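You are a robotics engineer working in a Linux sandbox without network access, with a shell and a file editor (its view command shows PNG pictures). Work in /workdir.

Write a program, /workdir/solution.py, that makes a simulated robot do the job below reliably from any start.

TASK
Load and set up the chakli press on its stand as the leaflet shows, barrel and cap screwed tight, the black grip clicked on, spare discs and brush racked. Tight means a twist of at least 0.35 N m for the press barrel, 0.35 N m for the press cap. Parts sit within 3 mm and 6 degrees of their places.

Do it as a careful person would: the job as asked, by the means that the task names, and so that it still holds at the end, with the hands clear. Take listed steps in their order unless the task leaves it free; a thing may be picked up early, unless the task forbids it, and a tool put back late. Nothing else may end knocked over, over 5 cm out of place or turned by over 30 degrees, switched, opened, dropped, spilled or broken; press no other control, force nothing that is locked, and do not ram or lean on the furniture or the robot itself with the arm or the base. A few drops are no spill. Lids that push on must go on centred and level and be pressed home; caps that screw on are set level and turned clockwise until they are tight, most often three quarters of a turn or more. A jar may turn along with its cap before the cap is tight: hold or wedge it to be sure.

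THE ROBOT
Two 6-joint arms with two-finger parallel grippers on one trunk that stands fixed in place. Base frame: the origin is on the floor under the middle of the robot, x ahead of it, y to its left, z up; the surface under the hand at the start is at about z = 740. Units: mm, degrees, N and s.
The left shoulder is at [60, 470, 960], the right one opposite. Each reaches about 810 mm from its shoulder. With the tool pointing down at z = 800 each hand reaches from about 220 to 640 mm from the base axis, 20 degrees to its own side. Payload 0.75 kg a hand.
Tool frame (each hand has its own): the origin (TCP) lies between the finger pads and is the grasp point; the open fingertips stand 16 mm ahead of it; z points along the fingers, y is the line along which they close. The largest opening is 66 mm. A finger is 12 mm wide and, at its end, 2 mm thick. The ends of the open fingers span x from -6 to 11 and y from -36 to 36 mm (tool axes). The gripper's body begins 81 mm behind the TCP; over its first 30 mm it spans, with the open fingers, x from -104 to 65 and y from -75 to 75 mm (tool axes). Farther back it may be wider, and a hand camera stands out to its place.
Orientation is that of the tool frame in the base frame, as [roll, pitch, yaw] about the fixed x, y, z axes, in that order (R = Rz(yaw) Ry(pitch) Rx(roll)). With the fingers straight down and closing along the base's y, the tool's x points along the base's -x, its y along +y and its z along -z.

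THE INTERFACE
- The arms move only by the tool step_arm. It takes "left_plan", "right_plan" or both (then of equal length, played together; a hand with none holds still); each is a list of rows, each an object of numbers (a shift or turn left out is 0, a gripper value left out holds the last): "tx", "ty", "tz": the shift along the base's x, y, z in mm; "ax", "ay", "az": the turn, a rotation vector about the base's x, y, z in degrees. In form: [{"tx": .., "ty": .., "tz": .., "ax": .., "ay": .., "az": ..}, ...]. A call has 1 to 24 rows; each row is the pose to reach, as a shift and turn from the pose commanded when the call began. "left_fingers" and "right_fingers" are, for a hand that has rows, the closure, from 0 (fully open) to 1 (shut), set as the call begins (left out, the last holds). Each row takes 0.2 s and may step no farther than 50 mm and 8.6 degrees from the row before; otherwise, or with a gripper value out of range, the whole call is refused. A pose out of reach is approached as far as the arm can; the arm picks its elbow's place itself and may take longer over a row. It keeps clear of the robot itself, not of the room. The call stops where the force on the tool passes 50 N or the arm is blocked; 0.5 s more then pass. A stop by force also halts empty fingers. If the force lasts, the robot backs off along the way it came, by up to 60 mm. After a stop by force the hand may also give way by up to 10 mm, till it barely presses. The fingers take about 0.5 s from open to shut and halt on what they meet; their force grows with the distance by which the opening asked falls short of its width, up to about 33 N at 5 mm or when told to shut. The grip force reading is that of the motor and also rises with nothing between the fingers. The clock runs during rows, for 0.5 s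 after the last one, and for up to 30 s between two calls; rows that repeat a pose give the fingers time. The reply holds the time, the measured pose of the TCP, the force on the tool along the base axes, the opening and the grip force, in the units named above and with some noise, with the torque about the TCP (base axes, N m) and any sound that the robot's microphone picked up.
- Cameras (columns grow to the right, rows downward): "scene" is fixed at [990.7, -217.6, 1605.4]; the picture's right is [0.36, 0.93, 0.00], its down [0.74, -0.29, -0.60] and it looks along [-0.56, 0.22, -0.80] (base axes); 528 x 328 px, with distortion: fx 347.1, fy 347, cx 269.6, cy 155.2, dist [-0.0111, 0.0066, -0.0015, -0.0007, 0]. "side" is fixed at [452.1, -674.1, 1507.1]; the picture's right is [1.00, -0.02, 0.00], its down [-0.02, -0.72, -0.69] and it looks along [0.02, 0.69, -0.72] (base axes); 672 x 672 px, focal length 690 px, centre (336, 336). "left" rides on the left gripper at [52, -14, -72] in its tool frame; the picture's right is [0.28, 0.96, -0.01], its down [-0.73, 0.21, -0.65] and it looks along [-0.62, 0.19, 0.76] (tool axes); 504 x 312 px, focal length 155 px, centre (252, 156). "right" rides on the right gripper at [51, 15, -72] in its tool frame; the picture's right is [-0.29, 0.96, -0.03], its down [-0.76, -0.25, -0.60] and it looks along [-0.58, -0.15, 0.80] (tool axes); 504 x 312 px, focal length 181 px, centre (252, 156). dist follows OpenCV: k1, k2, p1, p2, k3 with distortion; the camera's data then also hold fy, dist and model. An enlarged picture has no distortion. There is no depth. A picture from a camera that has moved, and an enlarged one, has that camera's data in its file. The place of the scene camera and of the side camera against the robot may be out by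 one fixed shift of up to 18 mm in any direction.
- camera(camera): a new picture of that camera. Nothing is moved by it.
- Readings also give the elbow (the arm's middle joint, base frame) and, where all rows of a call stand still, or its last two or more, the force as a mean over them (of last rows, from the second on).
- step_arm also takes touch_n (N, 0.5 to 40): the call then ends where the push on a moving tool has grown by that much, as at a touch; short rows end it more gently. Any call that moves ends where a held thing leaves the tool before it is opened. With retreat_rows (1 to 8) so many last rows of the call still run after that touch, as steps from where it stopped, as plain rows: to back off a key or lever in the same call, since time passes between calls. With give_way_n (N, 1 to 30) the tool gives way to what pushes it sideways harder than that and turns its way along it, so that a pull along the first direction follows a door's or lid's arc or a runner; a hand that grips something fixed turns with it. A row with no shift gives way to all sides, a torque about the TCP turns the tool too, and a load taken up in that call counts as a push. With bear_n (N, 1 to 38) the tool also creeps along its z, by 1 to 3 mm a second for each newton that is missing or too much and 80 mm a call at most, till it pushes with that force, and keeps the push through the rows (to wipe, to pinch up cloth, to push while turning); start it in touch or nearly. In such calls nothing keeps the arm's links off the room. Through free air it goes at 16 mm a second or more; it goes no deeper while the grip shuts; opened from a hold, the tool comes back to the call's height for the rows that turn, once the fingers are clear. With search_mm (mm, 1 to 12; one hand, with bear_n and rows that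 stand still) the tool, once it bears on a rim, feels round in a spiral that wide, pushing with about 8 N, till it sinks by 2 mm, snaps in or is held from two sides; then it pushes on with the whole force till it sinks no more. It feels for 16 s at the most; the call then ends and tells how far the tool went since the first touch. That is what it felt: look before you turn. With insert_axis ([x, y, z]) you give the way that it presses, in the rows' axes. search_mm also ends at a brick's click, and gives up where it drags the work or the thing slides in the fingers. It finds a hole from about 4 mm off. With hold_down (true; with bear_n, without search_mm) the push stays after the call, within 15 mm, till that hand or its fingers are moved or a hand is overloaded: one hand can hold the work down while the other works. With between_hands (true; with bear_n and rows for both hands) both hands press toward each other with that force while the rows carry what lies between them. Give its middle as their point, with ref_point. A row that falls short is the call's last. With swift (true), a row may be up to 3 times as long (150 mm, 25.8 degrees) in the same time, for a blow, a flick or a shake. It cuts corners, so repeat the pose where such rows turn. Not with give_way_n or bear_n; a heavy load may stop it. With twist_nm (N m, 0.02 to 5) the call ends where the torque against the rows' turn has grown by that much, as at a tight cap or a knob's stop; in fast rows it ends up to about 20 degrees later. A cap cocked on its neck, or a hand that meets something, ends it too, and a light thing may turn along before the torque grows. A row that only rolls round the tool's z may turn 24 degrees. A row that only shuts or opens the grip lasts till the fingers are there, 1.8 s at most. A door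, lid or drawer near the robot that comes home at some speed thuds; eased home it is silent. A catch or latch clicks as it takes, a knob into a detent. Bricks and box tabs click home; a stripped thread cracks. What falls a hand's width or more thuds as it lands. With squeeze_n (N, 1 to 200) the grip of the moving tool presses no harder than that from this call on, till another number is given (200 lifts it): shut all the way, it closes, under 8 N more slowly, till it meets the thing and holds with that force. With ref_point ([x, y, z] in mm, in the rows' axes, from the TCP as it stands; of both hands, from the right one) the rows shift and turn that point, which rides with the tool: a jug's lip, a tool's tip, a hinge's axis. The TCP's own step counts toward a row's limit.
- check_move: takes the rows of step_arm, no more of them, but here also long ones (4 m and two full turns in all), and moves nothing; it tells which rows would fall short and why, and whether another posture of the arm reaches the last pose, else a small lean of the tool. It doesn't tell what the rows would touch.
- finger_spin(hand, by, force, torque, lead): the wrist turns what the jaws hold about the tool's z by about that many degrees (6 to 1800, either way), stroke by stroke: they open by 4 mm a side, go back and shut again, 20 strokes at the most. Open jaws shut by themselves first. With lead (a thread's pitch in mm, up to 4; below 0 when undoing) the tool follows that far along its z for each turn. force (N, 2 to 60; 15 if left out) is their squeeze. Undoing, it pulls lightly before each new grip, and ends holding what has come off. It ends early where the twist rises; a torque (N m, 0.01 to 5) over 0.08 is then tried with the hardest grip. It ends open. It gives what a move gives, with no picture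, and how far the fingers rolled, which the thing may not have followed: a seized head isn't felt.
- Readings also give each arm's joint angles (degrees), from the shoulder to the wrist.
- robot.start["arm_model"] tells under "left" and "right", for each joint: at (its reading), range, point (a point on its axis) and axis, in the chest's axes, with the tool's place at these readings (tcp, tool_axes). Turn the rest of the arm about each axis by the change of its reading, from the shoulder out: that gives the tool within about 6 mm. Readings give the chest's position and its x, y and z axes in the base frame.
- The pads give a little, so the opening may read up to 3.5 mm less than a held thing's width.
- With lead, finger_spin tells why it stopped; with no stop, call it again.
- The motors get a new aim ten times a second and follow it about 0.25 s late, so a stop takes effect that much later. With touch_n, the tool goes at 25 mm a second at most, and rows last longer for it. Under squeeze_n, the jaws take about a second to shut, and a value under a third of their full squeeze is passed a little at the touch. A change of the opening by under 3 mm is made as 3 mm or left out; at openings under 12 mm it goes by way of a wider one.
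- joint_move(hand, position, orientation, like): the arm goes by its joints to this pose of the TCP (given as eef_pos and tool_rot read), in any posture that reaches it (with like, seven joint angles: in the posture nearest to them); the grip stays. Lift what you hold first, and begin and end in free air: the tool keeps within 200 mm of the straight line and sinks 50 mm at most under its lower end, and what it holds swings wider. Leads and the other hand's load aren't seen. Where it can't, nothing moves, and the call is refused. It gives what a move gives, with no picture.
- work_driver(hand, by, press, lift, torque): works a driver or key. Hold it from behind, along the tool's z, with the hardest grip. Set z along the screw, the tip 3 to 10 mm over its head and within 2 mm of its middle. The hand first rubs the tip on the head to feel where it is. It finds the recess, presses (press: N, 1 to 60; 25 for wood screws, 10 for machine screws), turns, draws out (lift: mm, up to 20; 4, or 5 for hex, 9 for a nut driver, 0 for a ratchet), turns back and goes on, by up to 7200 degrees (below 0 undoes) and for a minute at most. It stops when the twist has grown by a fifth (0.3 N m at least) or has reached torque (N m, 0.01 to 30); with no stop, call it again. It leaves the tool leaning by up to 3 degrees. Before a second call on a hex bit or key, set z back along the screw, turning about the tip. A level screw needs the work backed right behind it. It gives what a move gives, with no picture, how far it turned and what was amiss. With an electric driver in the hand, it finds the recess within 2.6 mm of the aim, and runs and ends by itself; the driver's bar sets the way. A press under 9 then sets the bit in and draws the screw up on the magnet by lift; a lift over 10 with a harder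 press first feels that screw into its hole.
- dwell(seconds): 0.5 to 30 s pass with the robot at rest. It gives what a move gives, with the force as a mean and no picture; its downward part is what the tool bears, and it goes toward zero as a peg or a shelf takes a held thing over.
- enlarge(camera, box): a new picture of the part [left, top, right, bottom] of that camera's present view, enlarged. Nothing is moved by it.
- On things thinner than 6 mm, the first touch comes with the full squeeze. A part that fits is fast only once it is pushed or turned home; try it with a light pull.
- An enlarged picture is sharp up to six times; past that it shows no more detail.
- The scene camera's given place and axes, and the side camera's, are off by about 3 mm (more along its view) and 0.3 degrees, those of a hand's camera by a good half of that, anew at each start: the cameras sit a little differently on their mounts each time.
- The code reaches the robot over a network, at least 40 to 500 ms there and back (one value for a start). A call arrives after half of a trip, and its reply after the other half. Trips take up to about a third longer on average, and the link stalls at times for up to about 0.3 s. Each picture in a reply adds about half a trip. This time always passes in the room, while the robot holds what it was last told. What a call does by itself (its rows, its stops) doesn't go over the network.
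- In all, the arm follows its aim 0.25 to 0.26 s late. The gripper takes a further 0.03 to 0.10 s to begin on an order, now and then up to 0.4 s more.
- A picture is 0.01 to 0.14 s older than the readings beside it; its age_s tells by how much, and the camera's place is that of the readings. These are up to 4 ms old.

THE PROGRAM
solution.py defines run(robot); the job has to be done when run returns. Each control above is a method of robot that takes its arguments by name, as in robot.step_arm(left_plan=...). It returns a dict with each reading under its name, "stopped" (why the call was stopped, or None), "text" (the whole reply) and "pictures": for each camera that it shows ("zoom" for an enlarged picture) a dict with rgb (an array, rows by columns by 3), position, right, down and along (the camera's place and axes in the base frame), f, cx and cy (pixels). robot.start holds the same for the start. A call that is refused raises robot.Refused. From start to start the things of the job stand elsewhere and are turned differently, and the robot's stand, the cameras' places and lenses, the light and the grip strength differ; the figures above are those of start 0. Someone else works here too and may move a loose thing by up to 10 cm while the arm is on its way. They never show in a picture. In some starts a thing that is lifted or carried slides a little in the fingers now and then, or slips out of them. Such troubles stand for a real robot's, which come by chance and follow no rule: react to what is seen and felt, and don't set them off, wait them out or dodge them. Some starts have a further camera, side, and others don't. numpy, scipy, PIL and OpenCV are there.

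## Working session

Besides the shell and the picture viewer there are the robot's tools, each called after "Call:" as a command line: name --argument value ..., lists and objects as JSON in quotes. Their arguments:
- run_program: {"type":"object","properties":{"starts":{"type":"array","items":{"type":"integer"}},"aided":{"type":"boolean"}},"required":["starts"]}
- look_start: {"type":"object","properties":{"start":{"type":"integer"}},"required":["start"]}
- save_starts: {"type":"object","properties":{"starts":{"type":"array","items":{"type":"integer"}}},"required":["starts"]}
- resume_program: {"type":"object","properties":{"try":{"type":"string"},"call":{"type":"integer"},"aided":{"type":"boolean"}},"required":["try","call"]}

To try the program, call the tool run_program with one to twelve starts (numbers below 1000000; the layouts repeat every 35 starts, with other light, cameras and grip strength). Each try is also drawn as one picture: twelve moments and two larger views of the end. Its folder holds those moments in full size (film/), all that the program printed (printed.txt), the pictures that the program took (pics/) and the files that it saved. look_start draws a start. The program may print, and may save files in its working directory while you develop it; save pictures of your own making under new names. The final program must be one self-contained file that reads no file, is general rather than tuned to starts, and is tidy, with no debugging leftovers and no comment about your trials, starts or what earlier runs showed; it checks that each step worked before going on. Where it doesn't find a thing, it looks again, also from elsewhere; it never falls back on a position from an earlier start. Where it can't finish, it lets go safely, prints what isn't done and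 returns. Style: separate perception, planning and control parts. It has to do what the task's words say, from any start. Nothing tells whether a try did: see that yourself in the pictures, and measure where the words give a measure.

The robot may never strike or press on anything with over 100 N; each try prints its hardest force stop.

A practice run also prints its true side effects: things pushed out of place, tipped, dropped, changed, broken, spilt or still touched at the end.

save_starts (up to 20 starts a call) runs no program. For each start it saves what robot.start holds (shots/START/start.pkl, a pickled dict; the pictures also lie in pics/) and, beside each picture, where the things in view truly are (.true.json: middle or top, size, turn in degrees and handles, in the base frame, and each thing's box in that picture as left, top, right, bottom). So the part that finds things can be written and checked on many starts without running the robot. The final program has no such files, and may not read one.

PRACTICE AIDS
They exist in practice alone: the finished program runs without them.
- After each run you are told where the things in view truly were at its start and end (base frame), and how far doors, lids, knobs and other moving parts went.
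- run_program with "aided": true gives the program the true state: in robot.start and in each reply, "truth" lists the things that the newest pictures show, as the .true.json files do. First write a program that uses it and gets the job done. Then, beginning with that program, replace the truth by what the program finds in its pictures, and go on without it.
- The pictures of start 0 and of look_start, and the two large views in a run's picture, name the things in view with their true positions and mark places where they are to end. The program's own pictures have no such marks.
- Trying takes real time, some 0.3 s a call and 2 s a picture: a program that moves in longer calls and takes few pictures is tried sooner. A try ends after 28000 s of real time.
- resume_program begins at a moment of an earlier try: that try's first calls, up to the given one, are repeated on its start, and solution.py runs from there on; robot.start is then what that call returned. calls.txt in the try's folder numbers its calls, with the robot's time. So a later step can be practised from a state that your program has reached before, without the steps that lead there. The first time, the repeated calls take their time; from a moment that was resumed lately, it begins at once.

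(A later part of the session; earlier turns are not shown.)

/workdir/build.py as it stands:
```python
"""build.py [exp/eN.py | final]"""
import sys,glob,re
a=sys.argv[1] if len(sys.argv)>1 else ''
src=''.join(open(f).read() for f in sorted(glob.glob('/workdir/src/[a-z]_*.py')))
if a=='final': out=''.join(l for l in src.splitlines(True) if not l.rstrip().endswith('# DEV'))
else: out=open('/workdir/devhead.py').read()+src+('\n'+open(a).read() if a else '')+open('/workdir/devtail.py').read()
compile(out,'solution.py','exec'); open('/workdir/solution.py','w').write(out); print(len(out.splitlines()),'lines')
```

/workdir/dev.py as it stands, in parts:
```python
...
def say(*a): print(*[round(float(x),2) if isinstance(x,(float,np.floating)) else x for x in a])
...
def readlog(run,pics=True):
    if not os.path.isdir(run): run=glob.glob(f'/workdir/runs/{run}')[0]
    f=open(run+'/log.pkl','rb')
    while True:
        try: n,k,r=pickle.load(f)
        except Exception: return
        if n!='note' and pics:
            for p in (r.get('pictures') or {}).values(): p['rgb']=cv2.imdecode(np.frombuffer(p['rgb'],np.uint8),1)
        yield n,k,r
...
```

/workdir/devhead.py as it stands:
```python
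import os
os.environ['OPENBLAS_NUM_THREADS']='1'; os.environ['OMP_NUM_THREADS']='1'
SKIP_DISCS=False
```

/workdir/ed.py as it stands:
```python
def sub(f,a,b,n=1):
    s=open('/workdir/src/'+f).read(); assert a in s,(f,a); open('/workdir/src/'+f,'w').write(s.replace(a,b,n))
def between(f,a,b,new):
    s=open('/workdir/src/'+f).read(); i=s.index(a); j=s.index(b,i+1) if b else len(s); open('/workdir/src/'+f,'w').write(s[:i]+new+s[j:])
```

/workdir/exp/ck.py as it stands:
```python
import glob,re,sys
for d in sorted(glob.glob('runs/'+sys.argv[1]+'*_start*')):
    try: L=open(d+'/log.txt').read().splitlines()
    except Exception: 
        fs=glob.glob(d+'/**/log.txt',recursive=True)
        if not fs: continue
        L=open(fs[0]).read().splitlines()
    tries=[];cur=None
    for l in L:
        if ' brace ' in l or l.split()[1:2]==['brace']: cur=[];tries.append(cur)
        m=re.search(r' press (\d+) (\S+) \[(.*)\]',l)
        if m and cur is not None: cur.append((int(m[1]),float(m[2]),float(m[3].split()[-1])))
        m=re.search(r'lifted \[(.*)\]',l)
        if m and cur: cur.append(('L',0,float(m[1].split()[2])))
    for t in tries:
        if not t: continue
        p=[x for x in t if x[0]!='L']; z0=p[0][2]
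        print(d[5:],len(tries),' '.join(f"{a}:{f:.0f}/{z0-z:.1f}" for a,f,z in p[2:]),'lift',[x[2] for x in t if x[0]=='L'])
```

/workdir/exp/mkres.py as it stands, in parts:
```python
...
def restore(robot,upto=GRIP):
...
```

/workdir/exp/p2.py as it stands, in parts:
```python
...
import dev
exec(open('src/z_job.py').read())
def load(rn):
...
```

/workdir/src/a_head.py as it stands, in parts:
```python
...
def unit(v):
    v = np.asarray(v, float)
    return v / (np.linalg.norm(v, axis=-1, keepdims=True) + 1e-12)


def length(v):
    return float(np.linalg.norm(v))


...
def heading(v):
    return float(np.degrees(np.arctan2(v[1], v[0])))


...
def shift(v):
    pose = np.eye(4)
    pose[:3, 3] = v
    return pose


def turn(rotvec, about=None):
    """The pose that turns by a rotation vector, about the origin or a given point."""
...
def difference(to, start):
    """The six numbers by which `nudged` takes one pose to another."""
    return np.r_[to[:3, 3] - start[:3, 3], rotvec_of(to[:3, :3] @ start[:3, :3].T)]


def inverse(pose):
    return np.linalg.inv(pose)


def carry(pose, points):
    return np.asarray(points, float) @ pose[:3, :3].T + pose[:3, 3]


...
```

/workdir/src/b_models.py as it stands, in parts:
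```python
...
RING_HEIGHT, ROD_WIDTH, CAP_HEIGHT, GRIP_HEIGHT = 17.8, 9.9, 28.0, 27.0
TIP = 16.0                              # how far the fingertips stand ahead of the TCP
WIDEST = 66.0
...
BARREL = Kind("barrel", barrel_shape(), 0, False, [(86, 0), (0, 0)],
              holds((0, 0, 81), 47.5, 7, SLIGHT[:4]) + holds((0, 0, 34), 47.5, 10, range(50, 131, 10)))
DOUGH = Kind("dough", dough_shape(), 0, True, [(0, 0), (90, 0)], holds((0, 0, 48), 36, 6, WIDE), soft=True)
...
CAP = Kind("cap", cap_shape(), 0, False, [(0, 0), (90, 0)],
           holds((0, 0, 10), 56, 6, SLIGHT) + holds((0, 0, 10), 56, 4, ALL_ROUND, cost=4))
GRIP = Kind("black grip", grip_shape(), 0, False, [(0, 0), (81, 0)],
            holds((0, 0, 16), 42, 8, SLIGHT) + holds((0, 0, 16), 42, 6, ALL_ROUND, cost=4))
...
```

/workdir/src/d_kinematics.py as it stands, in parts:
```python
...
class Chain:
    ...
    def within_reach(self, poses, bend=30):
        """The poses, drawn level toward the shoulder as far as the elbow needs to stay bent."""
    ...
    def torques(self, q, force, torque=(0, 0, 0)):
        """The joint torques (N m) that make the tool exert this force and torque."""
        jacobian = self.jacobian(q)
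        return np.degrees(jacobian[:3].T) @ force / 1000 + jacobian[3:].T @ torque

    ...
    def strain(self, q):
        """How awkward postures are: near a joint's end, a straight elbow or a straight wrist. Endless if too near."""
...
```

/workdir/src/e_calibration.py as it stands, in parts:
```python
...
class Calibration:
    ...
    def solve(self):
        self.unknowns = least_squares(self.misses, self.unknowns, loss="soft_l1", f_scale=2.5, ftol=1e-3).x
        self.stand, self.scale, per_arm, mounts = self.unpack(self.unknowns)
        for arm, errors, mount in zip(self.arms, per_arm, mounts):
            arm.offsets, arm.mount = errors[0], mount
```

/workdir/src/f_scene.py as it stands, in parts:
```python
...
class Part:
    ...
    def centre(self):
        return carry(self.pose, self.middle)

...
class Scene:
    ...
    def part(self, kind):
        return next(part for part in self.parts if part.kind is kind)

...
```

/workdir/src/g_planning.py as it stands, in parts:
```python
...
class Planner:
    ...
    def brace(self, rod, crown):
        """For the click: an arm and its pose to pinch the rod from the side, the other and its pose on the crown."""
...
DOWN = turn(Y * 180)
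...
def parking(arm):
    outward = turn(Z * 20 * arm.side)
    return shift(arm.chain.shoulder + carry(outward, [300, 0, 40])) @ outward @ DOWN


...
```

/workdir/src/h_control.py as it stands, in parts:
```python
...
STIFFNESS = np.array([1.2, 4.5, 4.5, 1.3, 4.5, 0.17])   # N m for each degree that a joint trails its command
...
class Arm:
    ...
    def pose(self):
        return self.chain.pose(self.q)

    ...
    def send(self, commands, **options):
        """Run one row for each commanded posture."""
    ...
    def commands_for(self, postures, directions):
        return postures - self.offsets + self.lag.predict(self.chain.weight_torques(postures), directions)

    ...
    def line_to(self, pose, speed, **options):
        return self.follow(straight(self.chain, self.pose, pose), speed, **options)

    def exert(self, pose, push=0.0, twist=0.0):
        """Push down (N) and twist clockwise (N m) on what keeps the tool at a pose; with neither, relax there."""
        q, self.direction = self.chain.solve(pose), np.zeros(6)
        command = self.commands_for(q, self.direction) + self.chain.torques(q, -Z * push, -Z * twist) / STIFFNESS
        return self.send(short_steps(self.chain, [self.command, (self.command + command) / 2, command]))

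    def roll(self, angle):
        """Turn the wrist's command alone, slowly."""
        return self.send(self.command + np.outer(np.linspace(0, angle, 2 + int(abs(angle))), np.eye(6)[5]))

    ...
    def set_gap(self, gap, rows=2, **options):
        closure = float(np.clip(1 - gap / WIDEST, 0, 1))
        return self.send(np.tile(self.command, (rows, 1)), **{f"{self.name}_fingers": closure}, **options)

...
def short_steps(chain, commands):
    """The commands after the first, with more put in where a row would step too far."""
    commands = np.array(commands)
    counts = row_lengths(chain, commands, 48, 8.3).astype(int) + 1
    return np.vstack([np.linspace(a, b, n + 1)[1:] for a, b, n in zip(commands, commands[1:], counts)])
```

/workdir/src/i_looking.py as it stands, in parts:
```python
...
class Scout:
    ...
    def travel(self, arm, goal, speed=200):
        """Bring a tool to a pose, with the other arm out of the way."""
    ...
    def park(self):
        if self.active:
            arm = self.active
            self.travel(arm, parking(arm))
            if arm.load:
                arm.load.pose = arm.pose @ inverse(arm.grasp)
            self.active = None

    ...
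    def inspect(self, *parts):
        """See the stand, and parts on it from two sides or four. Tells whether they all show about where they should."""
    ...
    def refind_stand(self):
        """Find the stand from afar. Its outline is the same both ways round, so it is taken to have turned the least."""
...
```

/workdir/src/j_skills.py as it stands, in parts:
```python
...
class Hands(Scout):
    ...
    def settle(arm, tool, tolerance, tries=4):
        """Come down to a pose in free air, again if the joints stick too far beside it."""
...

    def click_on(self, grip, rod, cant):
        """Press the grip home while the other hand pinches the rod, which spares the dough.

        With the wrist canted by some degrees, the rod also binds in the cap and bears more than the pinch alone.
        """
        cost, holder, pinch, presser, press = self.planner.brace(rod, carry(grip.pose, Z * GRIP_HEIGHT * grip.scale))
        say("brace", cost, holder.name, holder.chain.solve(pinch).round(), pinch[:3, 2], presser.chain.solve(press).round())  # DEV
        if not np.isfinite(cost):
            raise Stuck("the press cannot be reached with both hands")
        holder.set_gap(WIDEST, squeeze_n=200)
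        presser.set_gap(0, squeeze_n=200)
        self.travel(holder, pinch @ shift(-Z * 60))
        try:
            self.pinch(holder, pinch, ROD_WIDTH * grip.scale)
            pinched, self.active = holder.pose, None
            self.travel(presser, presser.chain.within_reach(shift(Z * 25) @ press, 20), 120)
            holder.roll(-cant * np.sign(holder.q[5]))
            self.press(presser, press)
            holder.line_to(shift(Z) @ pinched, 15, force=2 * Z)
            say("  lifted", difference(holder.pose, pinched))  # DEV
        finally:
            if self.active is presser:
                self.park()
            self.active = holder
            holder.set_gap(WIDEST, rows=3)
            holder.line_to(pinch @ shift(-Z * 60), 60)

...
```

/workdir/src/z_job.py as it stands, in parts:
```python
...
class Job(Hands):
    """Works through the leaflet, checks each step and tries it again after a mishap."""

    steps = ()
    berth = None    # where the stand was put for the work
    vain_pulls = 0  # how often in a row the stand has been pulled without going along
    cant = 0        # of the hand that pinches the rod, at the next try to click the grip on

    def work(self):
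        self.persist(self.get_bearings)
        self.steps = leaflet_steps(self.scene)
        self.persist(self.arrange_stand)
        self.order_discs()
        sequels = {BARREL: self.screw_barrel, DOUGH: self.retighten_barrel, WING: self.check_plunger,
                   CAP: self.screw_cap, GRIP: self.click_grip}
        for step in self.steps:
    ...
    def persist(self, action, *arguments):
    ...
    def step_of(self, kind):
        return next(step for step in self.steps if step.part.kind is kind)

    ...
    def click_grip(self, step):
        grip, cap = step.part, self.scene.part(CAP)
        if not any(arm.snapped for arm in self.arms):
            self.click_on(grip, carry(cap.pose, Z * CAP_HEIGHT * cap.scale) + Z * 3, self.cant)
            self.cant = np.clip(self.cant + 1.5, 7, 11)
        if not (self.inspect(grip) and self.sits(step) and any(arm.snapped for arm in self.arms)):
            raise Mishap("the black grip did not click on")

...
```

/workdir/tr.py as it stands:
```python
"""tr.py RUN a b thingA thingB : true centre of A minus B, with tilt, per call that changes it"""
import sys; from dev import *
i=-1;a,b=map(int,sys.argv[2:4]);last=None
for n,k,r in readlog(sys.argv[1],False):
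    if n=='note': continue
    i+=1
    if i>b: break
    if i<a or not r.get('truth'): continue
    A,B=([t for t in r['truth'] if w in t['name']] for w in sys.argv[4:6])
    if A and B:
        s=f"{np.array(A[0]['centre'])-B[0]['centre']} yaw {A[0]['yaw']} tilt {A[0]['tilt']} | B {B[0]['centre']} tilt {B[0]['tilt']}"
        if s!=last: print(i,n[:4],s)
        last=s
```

```bash
cd /workdir && cat > exp/n1.py <<'E'
def run(robot):
    job=self=restore(robot,DOUGH); sc=job.scene
    barrel,dough=sc.part(BARREL),sc.part(DOUGH)
    job.refind_stand()
    def measure():
        job.inspect(dough,barrel)
        off=(dough.centre-barrel.centre)*[1,1,0]; say('OFF',off,length(off),dough.pose[:3,2]); return off
    off=measure()
    u=-unit(off)
    for deep,stroke,twist,side,lean in TRIALS:
        arm=job.active
        d=carry(turn(Z*side),u)
        top=np.array([*barrel.centre[:2],carry(dough.pose,Z*58.2*dough.scale)[2]])
        mouth=top+Z*29*dough.scale
        tools=[shift(top)@turn(Z*(heading(d)+a))@DOWN@shift([-5.8,0,-TIP]) for a in(90,-90)]
        tool=min(tools,key=lambda t:arm.chain.strain(arm.chain.solve(t)))
        arm.set_gap(0)
        self.travel(arm,shift(Z*45)@tool,120)
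        k=np.cross(d,Z)
        a=turn(-k*lean,mouth)@tool
        self.settle(arm,shift(Z*33)@a,1.0)
        arm.line_to(shift(Z*4)@a,30); arm.line_to(shift(-Z*deep)@a,10)
        say('down',difference(arm.pose,a),arm.force)
        b=shift(-Z*deep)@turn(k*(np.degrees(stroke/32)-lean),mouth)@tool
        arm.line_to(b,25,rest=4,learn=False); say('pushed',difference(arm.pose,b),arm.force)
        if twist:
            b=turn(Z*twist,carry(b,[4.25,0,TIP]))@b
            arm.line_to(b,40,rest=2,learn=False); say('twisted',difference(arm.pose,b),arm.force)
        arm.line_to(shift(Z*(deep+3))@b,8)
        arm.line_to(shift(Z*8)@tool,30)
        arm.line_to(shift(Z*45)@tool,40)
        arm.set_gap(WIDEST)
        off=measure()
TRIALS=[(3,6,0,0,0),(5,7,0,0,12),(3,5,25,45,0),(3,5,-25,-45,0)]
E
python exp/mkres.py 043_start118 574 exp/n1.py && python build.py exp/res.py
```

```text
{'name': 'press stand', 'centre': [377.0, -52.0, 755.0], 'size': [193.0, 145.0, 44.0], 'yaw': -10.0, 'tilt': 0, 'foot_top_z': [733.0, 777.0]} right [423.51 -89.19 758.18] -7.4712829606883755
2839 lines
```

Call:
resume_program --try "043_start118" --call 574 --aided true

```text
start 118: the program ran to its end; ended at 1380 s after 81 calls; force stops 0; side effects: none; picture: runs/044_start118/film.png
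truly, at the start (base frame, mm): press stand middle [421.0, -86.0, 755.0], turned -7.0 degrees; steel press disc middle [320.0, -444.0, 766.0], turned 86.0 degrees; steel press disc middle [368.0, -440.0, 766.0], turned 92.0 degrees; steel press disc middle [397.0, -439.0, 766.0], turned 92.0 degrees; steel press disc middle [426.0, -439.0, 766.0], turned 92.0 degrees; steel press disc middle [455.0, -438.0, 766.0], turned 92.0 degrees; steel press disc middle [484.0, -437.0, 766.0], turned 92.0 degrees; six sided press ring middle [516.0, 109.0, 754.0], turned -130.0 degrees; brass star disc middle [297.0, -347.0, 754.0], turned 119.0 degrees; dough roll middle [326.0, 71.0, 773.0], turned -159.0 degrees; press plunger middle [349.0, 310.0, 788.0], turned -141.0 degrees; steel wing grip middle [317.0, 200.0, 756.0], turned 92.0 degrees; blue disc brush middle [446.0, -344.0, 785.0], turned -29.0 degrees; press barrel middle [511.0, 191.0, 771.0], turned -26.0 degrees; press cap middle [418.0, 111.0, 759.0], turned 21.0 degrees; black palm grip middle [374.0, -340.0, 757.0], turned -88.0 degrees
truly, at the end (base frame, mm): press stand middle [377.0, -52.0, 755.0], turned -10.0 degrees; steel press disc middle [318.0, 5.0, 766.0], turned 80.0 degrees; steel press disc middle [345.0, 0.0, 766.0], turned 80.0 degrees; steel press disc middle [371.0, -4.0, 766.0], turned 80.0 degrees; steel press disc middle [398.0, -9.0, 766.0], turned 80.0 degrees; steel press disc middle [425.0, -15.0, 766.0], turned 80.0 degrees; steel press disc middle [451.0, -20.0, 766.0], turned 80.0 degrees; six sided press ring middle [372.0, -80.0, 760.0], turned -130.0 degrees; brass star disc middle [372.0, -80.0, 758.0], turned -170.0 degrees; dough roll middle [371.0, -81.0, 787.0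], turned 174.0 degrees; press plunger middle [349.0, 310.0, 788.0], turned -141.0 degrees; steel wing grip middle [317.0, 200.0, 756.0], turned 92.0 degrees; blue disc brush middle [446.0, -344.0, 785.0], turned -29.0 degrees; press barrel middle [372.0, -80.0, 802.0], turned 133.0 degrees; press cap middle [418.0, 111.0, 759.0], turned 21.0 degrees; black palm grip middle [374.0, -340.0, 757.0], turned -88.0 degrees
```

```bash
cd /workdir && grep -v "see stand\|settle\|see barrel" runs/044_start118/log.txt | cut -c1-150; python tr.py 044_start118 0 90 dough barrel | cut -c1-60
```

```text
[11 1218s cpu2]   see dough 0.87 312 [-3.11 -1.91  0.48] [0.03 0.09 0.03]
[11 1218s cpu2] OFF [-2.04 -1.57 -0.  ] 2.57 [ 0. -0.  1.]
[16 1233s cpu2] down [ 2.12 -1.19 -0.52  0.15 -0.23 -0.14] [-4.6 -8.9  6. ]
[17 1236s cpu2] pushed [ 3.71 -1.48  3.06  0.22 -0.29 -0.36] [ 7.4  5.8 -0.2]
[28 1255s cpu3]   see dough 0.89 317 [ 0.94 -0.    0.02] [-0.17 -0.19  0.01]
[28 1255s cpu3] OFF [-2.35 -1.44 -0.  ] 2.76 [-0.  0.  1.]
[33 1273s cpu3] down [ 1.82 -0.35  1.87  0.38 -0.37 -0.15] [-0.1 -1.3 11.2]
[34 1277s cpu3] pushed [ 2.46 -1.13  4.19  0.2   0.03 -0.22] [6.7 5.2 2.1]
[45 1295s cpu3]   see dough 0.91 325 [ 0.09  0.19 -0.18] [0.13 0.33 0.01]
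[45 1295s cpu3] OFF [-2.35 -1.17 -0.  ] 2.63 [0. 0. 1.]
[50 1311s cpu3] down [-1.41  1.34  0.7   0.15 -0.03  0.15] [-4.5 -3.6  8.7]
[51 1314s cpu3] pushed [-2.9   2.63  2.8   0.2  -0.04  0.38] [ 5.6  6.5 -0.5]
[52 1317s cpu3] twisted [-3.82  3.01  2.03 -0.11  0.21  0.25] [-9.  -6.8  4.9]
[63 1336s cpu4]   see dough 0.9 315 [ 0.14  0.05 -0.37] [-0.12  0.12  0.02]
[63 1336s cpu4] OFF [-1.58 -1.02 -0.  ] 1.88 [0.01 0.   1.  ]
[68 1352s cpu4] down [ 1.52  0.34  2.15  0.23 -0.5  -0.06] [-4.6 -8.1  8.1]
[69 1355s cpu4] pushed [ 2.5  -0.4   5.1   0.35 -0.18  0.02] [5.4 5.7 2.2]
[70 1358s cpu4] twisted [ 2.18 -1.61  2.94 -0.06 -0.27 -0.17] [-5.1 -9.3  6. ]
[81 1378s cpu4]   see dough 0.86 360 [0.5  1.05 0.34] [ 0.31  0.26 -0.01]
[81 1378s cpu4] OFF [-1.42 -0.69 -0.  ] 1.58 [ 0.01 -0.    1.  ]
[81 1378s cpu4] END mem 128
0 star [ -2.  -2. -15.] yaw 172.0 tilt 0 | B [372.0, -80.0, 
16 step [ -2.  -2. -15.] yaw 172.0 tilt 1 | B [372.0, -80.0,
17 step [ -2.  -2. -15.] yaw 173.0 tilt 0 | B [372.0, -80.0,
33 step [ -2.  -2. -14.] yaw 173.0 tilt 1 | B [372.0, -79.0,
34 step [ -2.  -1. -15.] yaw 173.0 tilt 1 | B [372.0, -80.0,
35 step [ -2.  -2. -15.] yaw 173.0 tilt 0 | B [372.0, -80.0,
50 step [ -2.  -1. -15.] yaw 173.0 tilt 1 | B [373.0, -80.0,
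51 step [ -2.  -1. -15.] yaw 173.0 tilt 0 | B [372.0, -80.0,
52 step [ -2.  -1. -16.] yaw 174.0 tilt 2 | B [374.0, -80.0,
53 step [ -2.  -1. -15.] yaw 174.0 tilt 0 | B [373.0, -80.0,
54 step [ -1.  -1. -15.] yaw 174.0 tilt 0 | B [372.0, -80.0,
68 step [ -2.  -2. -14.] yaw 174.0 tilt 1 | B [373.0, -79.0,
70 step [ -2.  -1. -15.] yaw 173.0 tilt 4 | B [374.0, -78.0,
71 step [ -1.  -1. -14.] yaw 173.0 tilt 1 | B [372.0, -79.0,
72 step [ -1.  -1. -15.] yaw 174.0 tilt 0 | B [372.0, -80.0,
```

```bash
cd /workdir; cat > exp/do.py <<'E'
import sys; sys.path.insert(0,'/workdir')
from dev import *
for d in sys.argv[1:]:
    if not os.path.exists(d+'/log.pkl'): continue
    S=set()
    for n,k,r in readlog(d,False):
        if n=='note': continue
        T={t['name']:t for t in r.get('truth') or []}
        if 'dough roll' in T and 'press barrel' in T:
            a,b=np.array(T['dough roll']['centre']),np.array(T['press barrel']['centre'])
            if length((a-b)[:2])<6 and -20<(a-b)[2]<-12 and T['press barrel']['tilt']<2: S.add((*a[:2],*b[:2]))
    if S:
        S=np.array(list(S)); print(f"{d[5:].replace('start','')}:{length((S[:,:2]-S[:,2:]).mean(0)):.1f}/{len(S)}",end=' ',flush=True)
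E
ls -d runs/03[0-8]_* runs/040_* runs/043_* | xargs -P2 -n50 python exp/do.py
```

```text
030_13:0.6/8 037_12:0.6/8 030_14:0.4/10 037_22:1.2/5 030_17:0.6/5 030_20:0.7/3 037_33:0.9/4 030_22:0.9/6 030_23:0.0/1 038_0:1.7/6 030_5:0.6/5 038_10:2.4/9 030_7:0.3/3 038_13:1.1/4 030_8:0.7/5 038_15:0.5/2 031_24:0.7/5 038_17:0.7/8 031_26:0.6/7 038_2:2.6/7 031_27:1.1/6 038_21:0.6/7 031_28:2.0/7 038_22:1.0/6 031_35:2.5/2 038_23:0.7/5 038_28:1.4/7 031_39:0.2/16 038_5:0.6/7 031_40:0.9/4 038_8:2.7/7 031_50:3.1/3 031_58:0.8/7 040_107:2.1/2 031_60:2.4/3 040_110:0.5/2 031_67:0.7/3 040_113:2.3/6 035_102:2.1/3 040_115:0.8/5 035_11:0.7/8 040_117:0.5/2 035_29:0.6/5 040_120:0.7/5 035_30:0.7/10 040_122:2.1/7 035_31:0.7/4 040_127:1.9/3 035_34:0.3/3 040_128:2.4/12 035_39:0.8/10 040_133:1.5/5 035_71:0.6/4 043_105:2.8/7 035_88:0.3/3 043_118:2.1/12 035_95:0.6/11 043_141:1.3/4 043_144:0.3/7 043_146:0.2/6 036_2:0.6/5 043_147:1.6/12 036_22:0.5/2 043_149:0.5/2 043_151:0.7/4 036_33:0.9/4 043_165:0.8/6 043_172:0.7/3 043_173:0.6/6 
```

```bash
cd /workdir; cat > exp/k2.py <<'E'
def run(robot):
  job=restore(robot); sc=job.scene
  grip,cap=sc.part(GRIP),sc.part(CAP)
  job.refind_stand(); job.inspect(cap); job.inspect(grip)
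  self=job
  for cant,force,back in TRIALS:
    rod=carry(cap.pose, Z * CAP_HEIGHT * cap.scale) + Z * 3
    cost, holder, pinch, presser, press = self.planner.brace(rod, carry(grip.pose, Z * GRIP_HEIGHT * grip.scale))
    pinch=pinch@shift(-Z*back)
    holder.set_gap(WIDEST, squeeze_n=200)
    self.travel(presser,parking(presser))
    presser.set_gap(0, squeeze_n=200)
    self.travel(holder, pinch @ shift(-Z * 60))
    self.pinch(holder, pinch, ROD_WIDTH * grip.scale)
    pinched, self.active = holder.pose, None
    self.travel(presser, presser.chain.within_reach(shift(Z * 25) @ press, 20), 120)
    holder.roll(-cant*np.sign(holder.q[5]))
    say('roll',difference(holder.pose,pinched),holder.command[5]-holder.measured[5],holder.gap)
    arm,tool=presser,press
    self.settle(arm, shift(Z * 5) @ tool, 1.5)
    arm.line_to(tool, 15, force=-2 * Z)
    for push in (6,12,force):
        here=shift(Z * (arm.pose - tool)[2, 3]) @ tool
        if push<20: arm.exert(here, push)
        else:
            q=arm.chain.solve(shift(-Z*3)@here)
            c=arm.commands_for(q,arm.direction)+arm.chain.torques(q,-Z*push)/STIFFNESS
            arm.send(short_steps(arm.chain,[arm.command,c]))
        say("   press", push, arm.force[2], difference(arm.pose, tool)[:3])
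    arm.exert(arm.pose)
    arm.line_to(arm.chain.within_reach(shift(Z * 25) @ tool, 20), 40)
    say('snapped',presser.snapped,holder.gap)
    holder.line_to(shift(Z) @ pinched, 15, force=2 * Z)
    self.park(); self.active=holder
    holder.set_gap(WIDEST, rows=3)
    holder.line_to(pinch @ shift(-Z * 60), 60)
    if presser.snapped: break
TRIALS=[(7,34,0),(7,40,0),(7,40,3)]
E
python exp/mkres.py 043_start118 825 exp/k2.py && python build.py exp/res.py
```

```text
{'name': 'press stand', 'centre': [377.0, -52.0, 755.0], 'size': [193.0, 145.0, 44.0], 'yaw': -10.0, 'tilt': 0, 'foot_top_z': [733.0, 777.0]} right [423.51 -89.19 758.18] -7.4712829606883755
2843 lines
```

Call:
resume_program --try "043_start118" --call 825 --aided true

```text
start 118: the program ran to its end; ended at 1952 s after 94 calls; force stops 0; side effects: none; picture: runs/045_start118/film.png
truly, at the start (base frame, mm): press stand middle [421.0, -86.0, 755.0], turned -7.0 degrees; steel press disc middle [320.0, -444.0, 766.0], turned 86.0 degrees; steel press disc middle [368.0, -440.0, 766.0], turned 92.0 degrees; steel press disc middle [397.0, -439.0, 766.0], turned 92.0 degrees; steel press disc middle [426.0, -439.0, 766.0], turned 92.0 degrees; steel press disc middle [455.0, -438.0, 766.0], turned 92.0 degrees; steel press disc middle [484.0, -437.0, 766.0], turned 92.0 degrees; six sided press ring middle [516.0, 109.0, 754.0], turned -130.0 degrees; brass star disc middle [297.0, -347.0, 754.0], turned 119.0 degrees; dough roll middle [326.0, 71.0, 773.0], turned -159.0 degrees; press plunger middle [349.0, 310.0, 788.0], turned -141.0 degrees; steel wing grip middle [317.0, 200.0, 756.0], turned 92.0 degrees; blue disc brush middle [446.0, -344.0, 785.0], turned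 -29.0 degrees; press barrel middle [511.0, 191.0, 771.0], turned -26.0 degrees; press cap middle [418.0, 111.0, 759.0], turned 21.0 degrees; black palm grip middle [374.0, -340.0, 757.0], turned -88.0 degrees
truly, at the end (base frame, mm): press stand middle [377.0, -52.0, 755.0], turned -10.0 degrees; steel press disc middle [319.0, 4.0, 766.0], turned 80.0 degrees; steel press disc middle [345.0, 0.0, 766.0], turned 80.0 degrees; steel press disc middle [371.0, -5.0, 766.0], turned 80.0 degrees; steel press disc middle [399.0, -10.0, 766.0], turned 80.0 degrees; steel press disc middle [425.0, -16.0, 766.0], turned 80.0 degrees; steel press disc middle [452.0, -21.0, 766.0], turned 80.0 degrees; six sided press ring middle [372.0, -81.0, 760.0], turned -130.0 degrees; dough roll middle [372.0, -83.0, 787.0], turned 175.0 degrees; press plunger middle [372.0, -80.0, 858.0], turned -5.0 degrees; steel wing grip middle [372.0, -81.0, 829.0], turned -8.0 degrees; blue disc brush middle [446.0, -344.0, 785.0], turned -29.0 degrees; press barrel middle [372.0, -81.0, 802.0], turned 128.0 degrees; press cap middle [372.0, -81.0, 846.0], turned -16.0 degrees; black palm grip middle [372.0, -80.0, 900.0], turned -100.0 degrees; press parts board middle [426.0, 182.0, 743.0], turned -97.0 degrees
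```

```bash
cd /workdir && d=$(ls -d runs/* | tail -1); grep -v "see \|settle" $d/log.txt | cut -c1-150; python tr.py ${d#runs/} 0 160 palm plunger | cut -c1-80
```

```text
[22 1789s cpu2]    pinch [-0.91  0.48 -0.01]
[23 1791s cpu2]    pinched 8.0 [-0.41  0.26  0.94]
[27 1802s cpu2] roll [-0.79 -0.4   0.14 -0.96 -4.3  -1.29] -2.3 8.4
[32 1811s cpu2]    press 6 5.7 [-1.09 -0.83  0.8 ]
[33 1812s cpu2]    press 12 11.1 [-0.62 -0.21  0.61]
[34 1814s cpu2]    press 34 32.1 [-2.12  0.33 -4.42]
[36 1817s cpu2] snapped False 8.4
[50 1852s cpu2]    pinch [-0.86 -0.39  0.55]
[51 1854s cpu2]    pinched 8.0 [-0.14  0.49  1.46]
[55 1865s cpu2] roll [-1.19 -0.46  0.4  -1.27 -5.01 -1.8 ] -1.75 8.4
[58 1870s cpu2]    press 6 9.2 [-0.12 -0.25  0.57]
[59 1872s cpu2]    press 12 7.6 [-0.33 -0.37  0.49]
[60 1873s cpu2]    press 40 35.4 [-0.85  0.16 -3.59]
[62 1876s cpu3] snapped False 8.4
[76 1911s cpu3]    pinch [-0.93 -0.4  -0.39]
[77 1913s cpu3]    pinched 8.4 [-0.82 -0.07 -0.05]
[81 1924s cpu3] roll [-1.04 -1.72 -0.08 -0.86 -4.3  -1.33] -2.85 8.4
[86 1934s cpu3]    press 6 8.5 [-0.42  1.01 -0.19]
[87 1935s cpu3]    press 12 9.3 [-0.53  0.88 -0.3 ]
[88 1936s cpu3] SOUND heard: snap
[88 1936s cpu3]    press 40 34.6 [-1.36  0.85 -6.85]
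[90 1940s cpu3] snapped True 8.4
[94 1951s cpu3] END mem 139
0 star [ 0. -1. 44.] yaw -109.0 tilt 0 | B [372.0, -80.0, 857.0] tilt 0
23 step [ 1.  0. 43.] yaw -108.0 tilt 0 | B [372.0, -81.0, 858.0] tilt 0
26 step [ 0.  0. 43.] yaw -108.0 tilt 1 | B [372.0, -81.0, 858.0] tilt 1
27 step [-2. -1. 43.] yaw -109.0 tilt 2 | B [372.0, -81.0, 858.0] tilt 2
31 step [-2.  0. 43.] yaw -109.0 tilt 2 | B [372.0, -81.0, 858.0] tilt 2
33 step [-1.  0. 43.] yaw -109.0 tilt 2 | B [372.0, -81.0, 858.0] tilt 2
34 step [-3.  1. 43.] yaw -109.0 tilt 3 | B [372.0, -81.0, 853.0] tilt 3
36 step [-3.  0. 43.] yaw -109.0 tilt 3 | B [372.0, -81.0, 853.0] tilt 3
37 step [ 0.  1. 44.] yaw -107.0 tilt 0 | B [372.0, -81.0, 857.0] tilt 0
38 step [ 0.  1. 43.] yaw -107.0 tilt 0 | B [372.0, -81.0, 858.0] tilt 0
39 step [ 0.  0. 43.] yaw -107.0 tilt 0 | B [372.0, -80.0, 858.0] tilt 0
51 step [ 0.  0. 43.] yaw -107.0 tilt 0 | B [372.0, -81.0, 858.0] tilt 0
55 step [-2.  0. 43.] yaw -109.0 tilt 3 | B [371.0, -81.0, 858.0] tilt 3
60 step [-2. -1. 43.] yaw -109.0 tilt 3 | B [371.0, -80.0, 853.0] tilt 3
61 step [-2. -1. 43.] yaw -108.0 tilt 3 | B [371.0, -80.0, 854.0] tilt 3
63 step [ 0.  0. 44.] yaw -110.0 tilt 2 | B [372.0, -79.0, 858.0] tilt 1
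64 step [ 0.  1. 44.] yaw -110.0 tilt 2 | B [372.0, -79.0, 858.0] tilt 1
65 step [ 0.  0. 43.] yaw -109.0 tilt 0 | B [372.0, -80.0, 858.0] tilt 0
77 step [ 0. -1. 43.] yaw -105.0 tilt 1 | B [373.0, -80.0, 858.0] tilt 1
79 step [ 0.  0. 44.] yaw -105.0 tilt 0 | B [373.0, -81.0, 857.0] tilt 0
81 step [-2. -1. 44.] yaw -106.0 tilt 2 | B [372.0, -82.0, 857.0] tilt 2
83 step [-2. -1. 44.] yaw -106.0 tilt 3 | B [372.0, -82.0, 857.0] tilt 3
84 step [-2. -1. 44.] yaw -105.0 tilt 3 | B [372.0, -82.0, 857.0] tilt 3
85 step [-2.  0. 43.] yaw -105.0 tilt 2 | B [372.0, -82.0, 857.0] tilt 2
86 step [-1.  1. 43.] yaw -105.0 tilt 2 | B [372.0, -82.0, 857.0] tilt 2
87 step [-1.  0. 43.] yaw -105.0 tilt 2 | B [372.0, -82.0, 857.0] tilt 2
88 step [-2. -1. 42.] yaw -104.0 tilt 3 | B [372.0, -81.0, 852.0] tilt 3
89 step [-2. -1. 42.] yaw -103.0 tilt 3 | B [372.0, -82.0, 852.0] tilt 3
91 step [ 0.  0. 42.] yaw -100.0 tilt 1 | B [372.0, -81.0, 858.0] tilt 1
93 step [ 0.  0. 42.] yaw -100.0 tilt 0 | B [372.0, -80.0, 858.0] tilt 0
```

```bash
cd /workdir; cat > e.py <<'E'
from ed import *
sub('j_skills.py','''    def click_on(self, grip, rod, cant):
        """Press the grip home while the other hand pinches the rod, which spares the dough.

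        With the wrist canted by some degrees, the rod also binds in the cap and bears more than the pinch alone.
        """
''','''    def click_on(self, grip, rod, tries):
        """Press the grip home while the other hand pinches the rod, which spares the dough.

        Once that was tried in vain, the pinch is canted so that the rod also binds in the cap,
        and made nearer to the fingertips, which leaves the grip a longer way down to them.
        """
''')
sub('j_skills.py','''            self.pinch(holder, pinch, ROD_WIDTH * grip.scale)
''','''            self.pinch(holder, pinch @ shift(-Z * min(2 * tries ** 0.6, 4.5)), ROD_WIDTH * grip.scale)
''')
sub('j_skills.py','''            holder.roll(-cant * np.sign(holder.q[5]))
            self.press(presser, press)
''','''            if tries:
                holder.roll(-7 * np.sign(holder.q[5]))
            self.press(presser, shift(0.6 * (holder.pose @ inverse(pinched) @ press - press)[:3, 3]) @ press)
''')
sub('z_job.py','''    cant = 0        # of the hand that pinches the rod, at the next try to click the grip on
''','''    presses = 0     # how often the grip has been pressed
''')
sub('z_job.py','''Z * 3, self.cant)
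            self.cant = np.clip(self.cant + 1.5, 7, 11)
''','''Z * 3, self.presses)
            self.presses += 1
''')
E
python e.py; cat > exp/k3.py <<'E'
def run(robot):
  job=restore(robot); sc=job.scene
  job.refind_stand(); job.inspect(sc.part(CAP)); job.inspect(sc.part(GRIP))
  job.travel(job.arms[0],parking(job.arms[0]))
  job.presses=1
  job.persist(job.click_grip,job.step_of(GRIP))
E
python exp/mkres.py 043_start118 825 exp/k3.py && python build.py exp/res.py
```

```text
{'name': 'press stand', 'centre': [377.0, -52.0, 755.0], 'size': [193.0, 145.0, 44.0], 'yaw': -10.0, 'tilt': 0, 'foot_top_z': [733.0, 777.0]} right [423.51 -89.19 758.18] -7.4712829606883755
2813 lines
```

Call:
resume_program --try "043_start118" --call 825 --aided true

```text
start 118: the program ran to its end; ended at 1943 s after 93 calls; force stops 0; side effects: none; picture: runs/046_start118/film.png
truly, at the start (base frame, mm): press stand middle [421.0, -86.0, 755.0], turned -7.0 degrees; steel press disc middle [320.0, -444.0, 766.0], turned 86.0 degrees; steel press disc middle [368.0, -440.0, 766.0], turned 92.0 degrees; steel press disc middle [397.0, -439.0, 766.0], turned 92.0 degrees; steel press disc middle [426.0, -439.0, 766.0], turned 92.0 degrees; steel press disc middle [455.0, -438.0, 766.0], turned 92.0 degrees; steel press disc middle [484.0, -437.0, 766.0], turned 92.0 degrees; six sided press ring middle [516.0, 109.0, 754.0], turned -130.0 degrees; brass star disc middle [297.0, -347.0, 754.0], turned 119.0 degrees; dough roll middle [326.0, 71.0, 773.0], turned -159.0 degrees; press plunger middle [349.0, 310.0, 788.0], turned -141.0 degrees; steel wing grip middle [317.0, 200.0, 756.0], turned 92.0 degrees; blue disc brush middle [446.0, -344.0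, 785.0], turned -29.0 degrees; press barrel middle [511.0, 191.0, 771.0], turned -26.0 degrees; press cap middle [418.0, 111.0, 759.0], turned 21.0 degrees; black palm grip middle [374.0, -340.0, 757.0], turned -88.0 degrees
truly, at the end (base frame, mm): press stand middle [377.0, -52.0, 755.0], turned -10.0 degrees; steel press disc middle [319.0, 4.0, 766.0], turned 80.0 degrees; steel press disc middle [345.0, 0.0, 766.0], turned 80.0 degrees; steel press disc middle [372.0, -5.0, 766.0], turned 80.0 degrees; steel press disc middle [399.0, -10.0, 766.0], turned 80.0 degrees; steel press disc middle [425.0, -16.0, 766.0], turned 80.0 degrees; steel press disc middle [452.0, -21.0, 766.0], turned 80.0 degrees; six sided press ring middle [372.0, -81.0, 760.0], turned -130.0 degrees; press plunger middle [373.0, -81.0, 858.0], turned -5.0 degrees; steel wing grip middle [372.0, -81.0, 829.0], turned -7.0 degrees; blue disc brush middle [446.0, -344.0, 785.0], turned -29.0 degrees; press barrel middle [372.0, -81.0, 802.0], turned 128.0 degrees; press cap middle [372.0, -81.0, 846.0], turned -15.0 degrees; black palm grip middle [373.0, -81.0, 900.0], turned -104.0 degrees; press parts board middle [426.0, 182.0, 743.0], turned -97.0 degrees; chakli press leaflet middle [720.0, -159.0, 865.0], turned -108.0 degrees
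```

```bash
cd /workdir && python exp/ck.py 046; grep "SOUND\|MISHAP\|pinched\|SITS" runs/046*/log.txt
```

```text
046_start118 2 10:10/0.3 13:11/0.5 16:13/0.6 19:16/0.7 22:19/0.9 25:22/2.0 28:20/4.4 31:33/5.8 34:36/5.8 37:32/6.0 40:35/6.1 43:40/6.2 lift [4.6]
046_start118 2 10:7/0.6 13:10/0.8 16:14/1.0 19:18/1.4 22:20/1.7 25:22/2.1 28:23/2.7 31:24/4.7 lift [2.75]
[23 1791s cpu2]    pinched 8.4 [-0.41  0.4   0.41]
[56 1859s cpu2] SITS black grip [  0.81 -30.98 134.17] [ 0.58 -1.16  0.93] 0.37
[56 1859s cpu2] MISHAP the black grip did not click on
[64 1880s cpu2]    pinched 8.2 [-1.34 -0.55  0.21]
[80 1909s cpu2] SOUND heard: snap
[93 1942s cpu3] SITS black grip [  0.95 -29.93 133.12] [ 0.94 -0.13 -0.08] 0.13
```

```bash
cd /workdir && python build.py >/dev/null; for d in runs/02[678]_* runs/03[015]_* runs/040_* runs/043_*; do awk -v d=$d '/STEP/{s=$5" "$6} /MISHAP.*(left the tool|slipped out)/{print d, $1, s}' $d/log.txt; done; ls -d runs/02[678]_* runs/03[015]_* runs/040_* runs/043_* | wc -l; sed -n 88,236p src/g_planning.py
```

```text
runs/026_start33 [481 cap 1.09
runs/027_start25 [441 ring 2.61
runs/028_start7 [282 spare disc
runs/030_start0 [186 spare disc
runs/030_start15 [147 
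runs/030_start4 [386 barrel 5.49
runs/031_start60 [649 wing grip
runs/035_start98 [330 star disc
runs/040_start128 [322 star disc
runs/043_start128 [355 barrel 5.65
runs/043_start147 [390 barrel 5.36
85


class Planner:
    """Chooses arms, holds, stopovers and ways through the air."""

    def __init__(self, scene, arms):
        self.scene, self.arms = scene, arms

    @staticmethod
    def tool_costs(arm, tools, gap, relief):
        """What it costs an arm to bring its tool down to each of these poses."""
        chain = arm.chain
        above = chain.within_reach(shift(Z * 30) @ tools, 5)
        costs = (chain.strain(chain.solve(tools)) + chain.strain(chain.solve(above))) / 2
        costs += (np.degrees(np.arccos(np.clip(-tools[..., 2, 2], -1, 1))) / 45) ** 2
        costs += np.where(np.abs(tools[..., 2, 1]) > 0.52, np.inf, 0)
        able = np.isfinite(costs)
        if relief is not None and able.any():
            costs[able] += relief.crowding(carry_all(tools[able], hand_points(round(gap), arm.side)))
        return costs

    def hold_costs(self, part, pose, relief):
        """The costs of having a part at a pose, by arm, hold and symmetry of the part."""
        def costs(arm, hold):
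            lever = length((pose[:3, :3] @ (hold.spot * part.scale - part.middle))[:2])
            tools = pose @ part.symmetries @ hold.tool(part.scale)
            return self.tool_costs(arm, tools, opening(hold, part.scale), relief) + hold.cost / 2 + (lever / 25) ** 4

        return np.array([[costs(arm, hold) for hold in part.kind.holds] for arm in self.arms])

    @staticmethod
    def blindness(part, pose):
        """A cost, by hold and symmetry, for a hand that leans so far onto its camera that it judges the seat badly."""
        rises = np.array([(pose @ part.symmetries @ hold.tool(part.scale))[:, 2, 0] for hold in part.kind.holds])
        return (np.minimum(rises, 0) / (0.45 if part.kind is WING else 0.7)) ** 8

    def best_move(self, part, picks, places, stopover=None):
        costs = picks + places.min(axis=-1, keepdims=True)
        arm, hold, symmetry = np.unravel_index(costs.argmin(), costs.shape)
        hold = part.kind.holds[hold]
        return Move(costs.min(), part, self.arms[arm], hold, part.symmetries[symmetry] @ hold.tool(part.scale), stopover)

    def move(self, part, goal):
        """The next move that brings a part to a pose: straight there, to a stopover, or that of a part in its way."""
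        relief = Relief(self.scene, part)
        picks, places = (self.hold_costs(part, pose, relief) for pose in (part.pose, goal))
        if not np.isfinite(picks.min()):
            picks = self.hold_costs(part, shift(Z * 3) @ part.pose, relief)     # it may have been seen too low
        if not np.isfinite(picks.min()):
            return self.unblocking(part)
        places += self.blindness(part, goal)

        def by_way_of(stopover, obstacles):
            move = self.best_move(part, picks, self.hold_costs(part, shift(Z * 3) @ stopover, obstacles), stopover)
            if np.isfinite(move.cost):
                may_roll = part.kind is not DISC and stopover[2, 2] < 0.7
                move.cost += self.best_move(part, self.hold_costs(part, stopover, obstacles), places).cost + 3 + 2 * may_roll
            return move

        best = self.best_move(part, picks, places)
        if best.cost > 6:
            for hope in sorted((by_way_of(stopover, None) for stopover in self.stopovers(part, relief)), key=COST):
                if hope.cost < best.cost - 1:
                    best = min(best, by_way_of(hope.stopover, relief), key=COST)
        return best

    def unblocking(self, part):
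        """The move that takes away a loose part which keeps the hands from another."""
        loose = [other for other in self.scene.neighbours(part, self.scene.stand) if not other.mounted]
        loose.sort(key=lambda other: length(other.centre - part.centre))
        for count, other in enumerate(loose, 1):
            if np.isfinite(self.hold_costs(part, part.pose, Relief(self.scene, part, *loose[:count])).min()):
                return self.clearing(other, [polygon(130, self.scene.table + 2, centre=part.centre), *other.solids()])
        return Move(np.inf, part)

    def clearing(self, part, taken):
        """The move that takes a part to a free place, where some more solids count as taken."""
        picks = self.hold_costs(part, part.pose, Relief(self.scene, part))
        later = Relief(self.scene, part, more=taken)
        return min([Move(np.inf, part)] + [self.best_move(part, picks, self.hold_costs(part, stopover, later), stopover)
                                           for stopover in self.stopovers(part, later)], key=COST)

    def shifting(self, part, way):
        """The move that takes a part so as to shift it without turning it."""
        relief = Relief(self.scene, part)
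        costs = sum(self.hold_costs(part, pose, relief) for pose in (part.pose, shift(way) @ part.pose))
        return self.best_move(part, costs, np.zeros(1))

    def stroke(self, part, holds):
        """The move that takes a part on its thread so as to turn it far, and by how many degrees it can."""
        options = [(Move(np.inf, part), 0)]
        for arm in self.arms:
            for hold in holds:
                grasps = part.symmetries[::-1] @ hold.tool(part.scale)
                postures = arm.chain.solve(part.pose @ grasps)
                able = np.isfinite(arm.chain.strain(postures)) & (ROLLS[0] < postures[:, 5]) & (postures[:, 5] < ROLLS[1])
                angles = [10 * (np.roll(able, -i).argmin() - 1) for i in range(len(able))]
                cost = length(part.centre - arm.chain.shoulder) + 5 * angle_between(hold.toward, -Z) - max(angles)
                if max(angles) > 30:
                    options.append((Move(cost, part, arm, hold, grasps[np.argmax(angles)]), max(angles)))
        return min(options, key=lambda option: option[0].cost)

    def best_alike(self, arm, goal, relief=None):
        """Of the turns that leave a held part the same, the one that suits the hand best at a goal."""
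        tools = goal @ arm.load.symmetries @ arm.grasp
        gap, relief = opening(arm.hold, arm.load.scale), relief or Relief(self.scene, arm.load)
        costs = np.min([self.tool_costs(arm, shift(Z * up) @ tools, gap, relief) + up for up in (0, 4)], axis=0)
        costs += np.abs(arm.chain.solve(tools) - arm.q).max(axis=-1) / 300
        return arm.load.symmetries[costs.argmin()] if np.isfinite(costs.min()) else None

    def free_places(self, part, rests, relief):
        """For each pose of rest, places on the table and the boards that have room for a part, the handiest first."""
        scene = self.scene
        spots = scene.ground(grid(250, 580, -420, 420, 12)).reshape(-1, 3)
        spots = spots[spots[:, 2] < scene.table + BOARD_HEIGHT + 1]
        spots = spots[np.argsort(np.abs(spots[:, 1]) + 0.5 * spots[:, 0])]
        for rest in rests:
            outline = carry(rest, part.shape.corners) * [1, 1, 0]
            outline = outline[ConvexHull(outline[:, :2]).vertices]
            footprint = np.vstack([outline, outline / 2, (outline + np.roll(outline, 1, axis=0)) / 2])
            inland = carry(inverse(scene.edge), spots[:, None] + outline)[..., 0].min(axis=1) > 35
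            chosen = []
            for spot in relief.level_spots(spots[inland], footprint):
                if len(chosen) < 12 and all(length(spot - other) > 55 for other in chosen):
                    chosen.append(spot)
                    yield shift(spot) @ rest

    def stopovers(self, part, relief):
        """Free places where a part can be stood, or laid again if it lies: for a spare disc, the empty slots."""
        scene = self.scene
        if part.kind is DISC:
            seats = [scene.stand.pose @ disc_seat(slot, scene.scale) for slot in SLOTS]
            return [seat for seat in seats
                    if all(length(other.centre - carry(seat, part.middle)) > 10 for other in scene.known())]
        upright = (part.pose @ part.symmetries)[:, 2, 2].max() > 0.7
        tilts = {tilt for tilt, _ in part.kind.rests if not (tilt and upright)}
        return list(self.free_places(part, [rest for tilt in tilts for rest in part.ways_to_lie(tilt, step=45)], relief))

    def resting_place(self, arm):
        """A free place for a held part, in the pose of rest that the hand can give it with the least tilting."""
        part = arm.load
        relief = Relief(self.scene, part)
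        now = angle_between(part.pose[:3, 2], Z)
        for tilt in [*sorted({tilt for tilt, _ in part.kind.rests}, key=lambda tilt: abs(tilt - now)), now, now + 25]:
            places = self.free_places(part, [turn(Z * yaw) @ part.resting(tilt) for yaw in range(0, 360, 30)], relief)
            for place in sorted(places, key=lambda place: length(place[:3, 3] - arm.pose[:3, 3])):
                if self.best_alike(arm, place, relief) is not None:
                    return place
        return None
```

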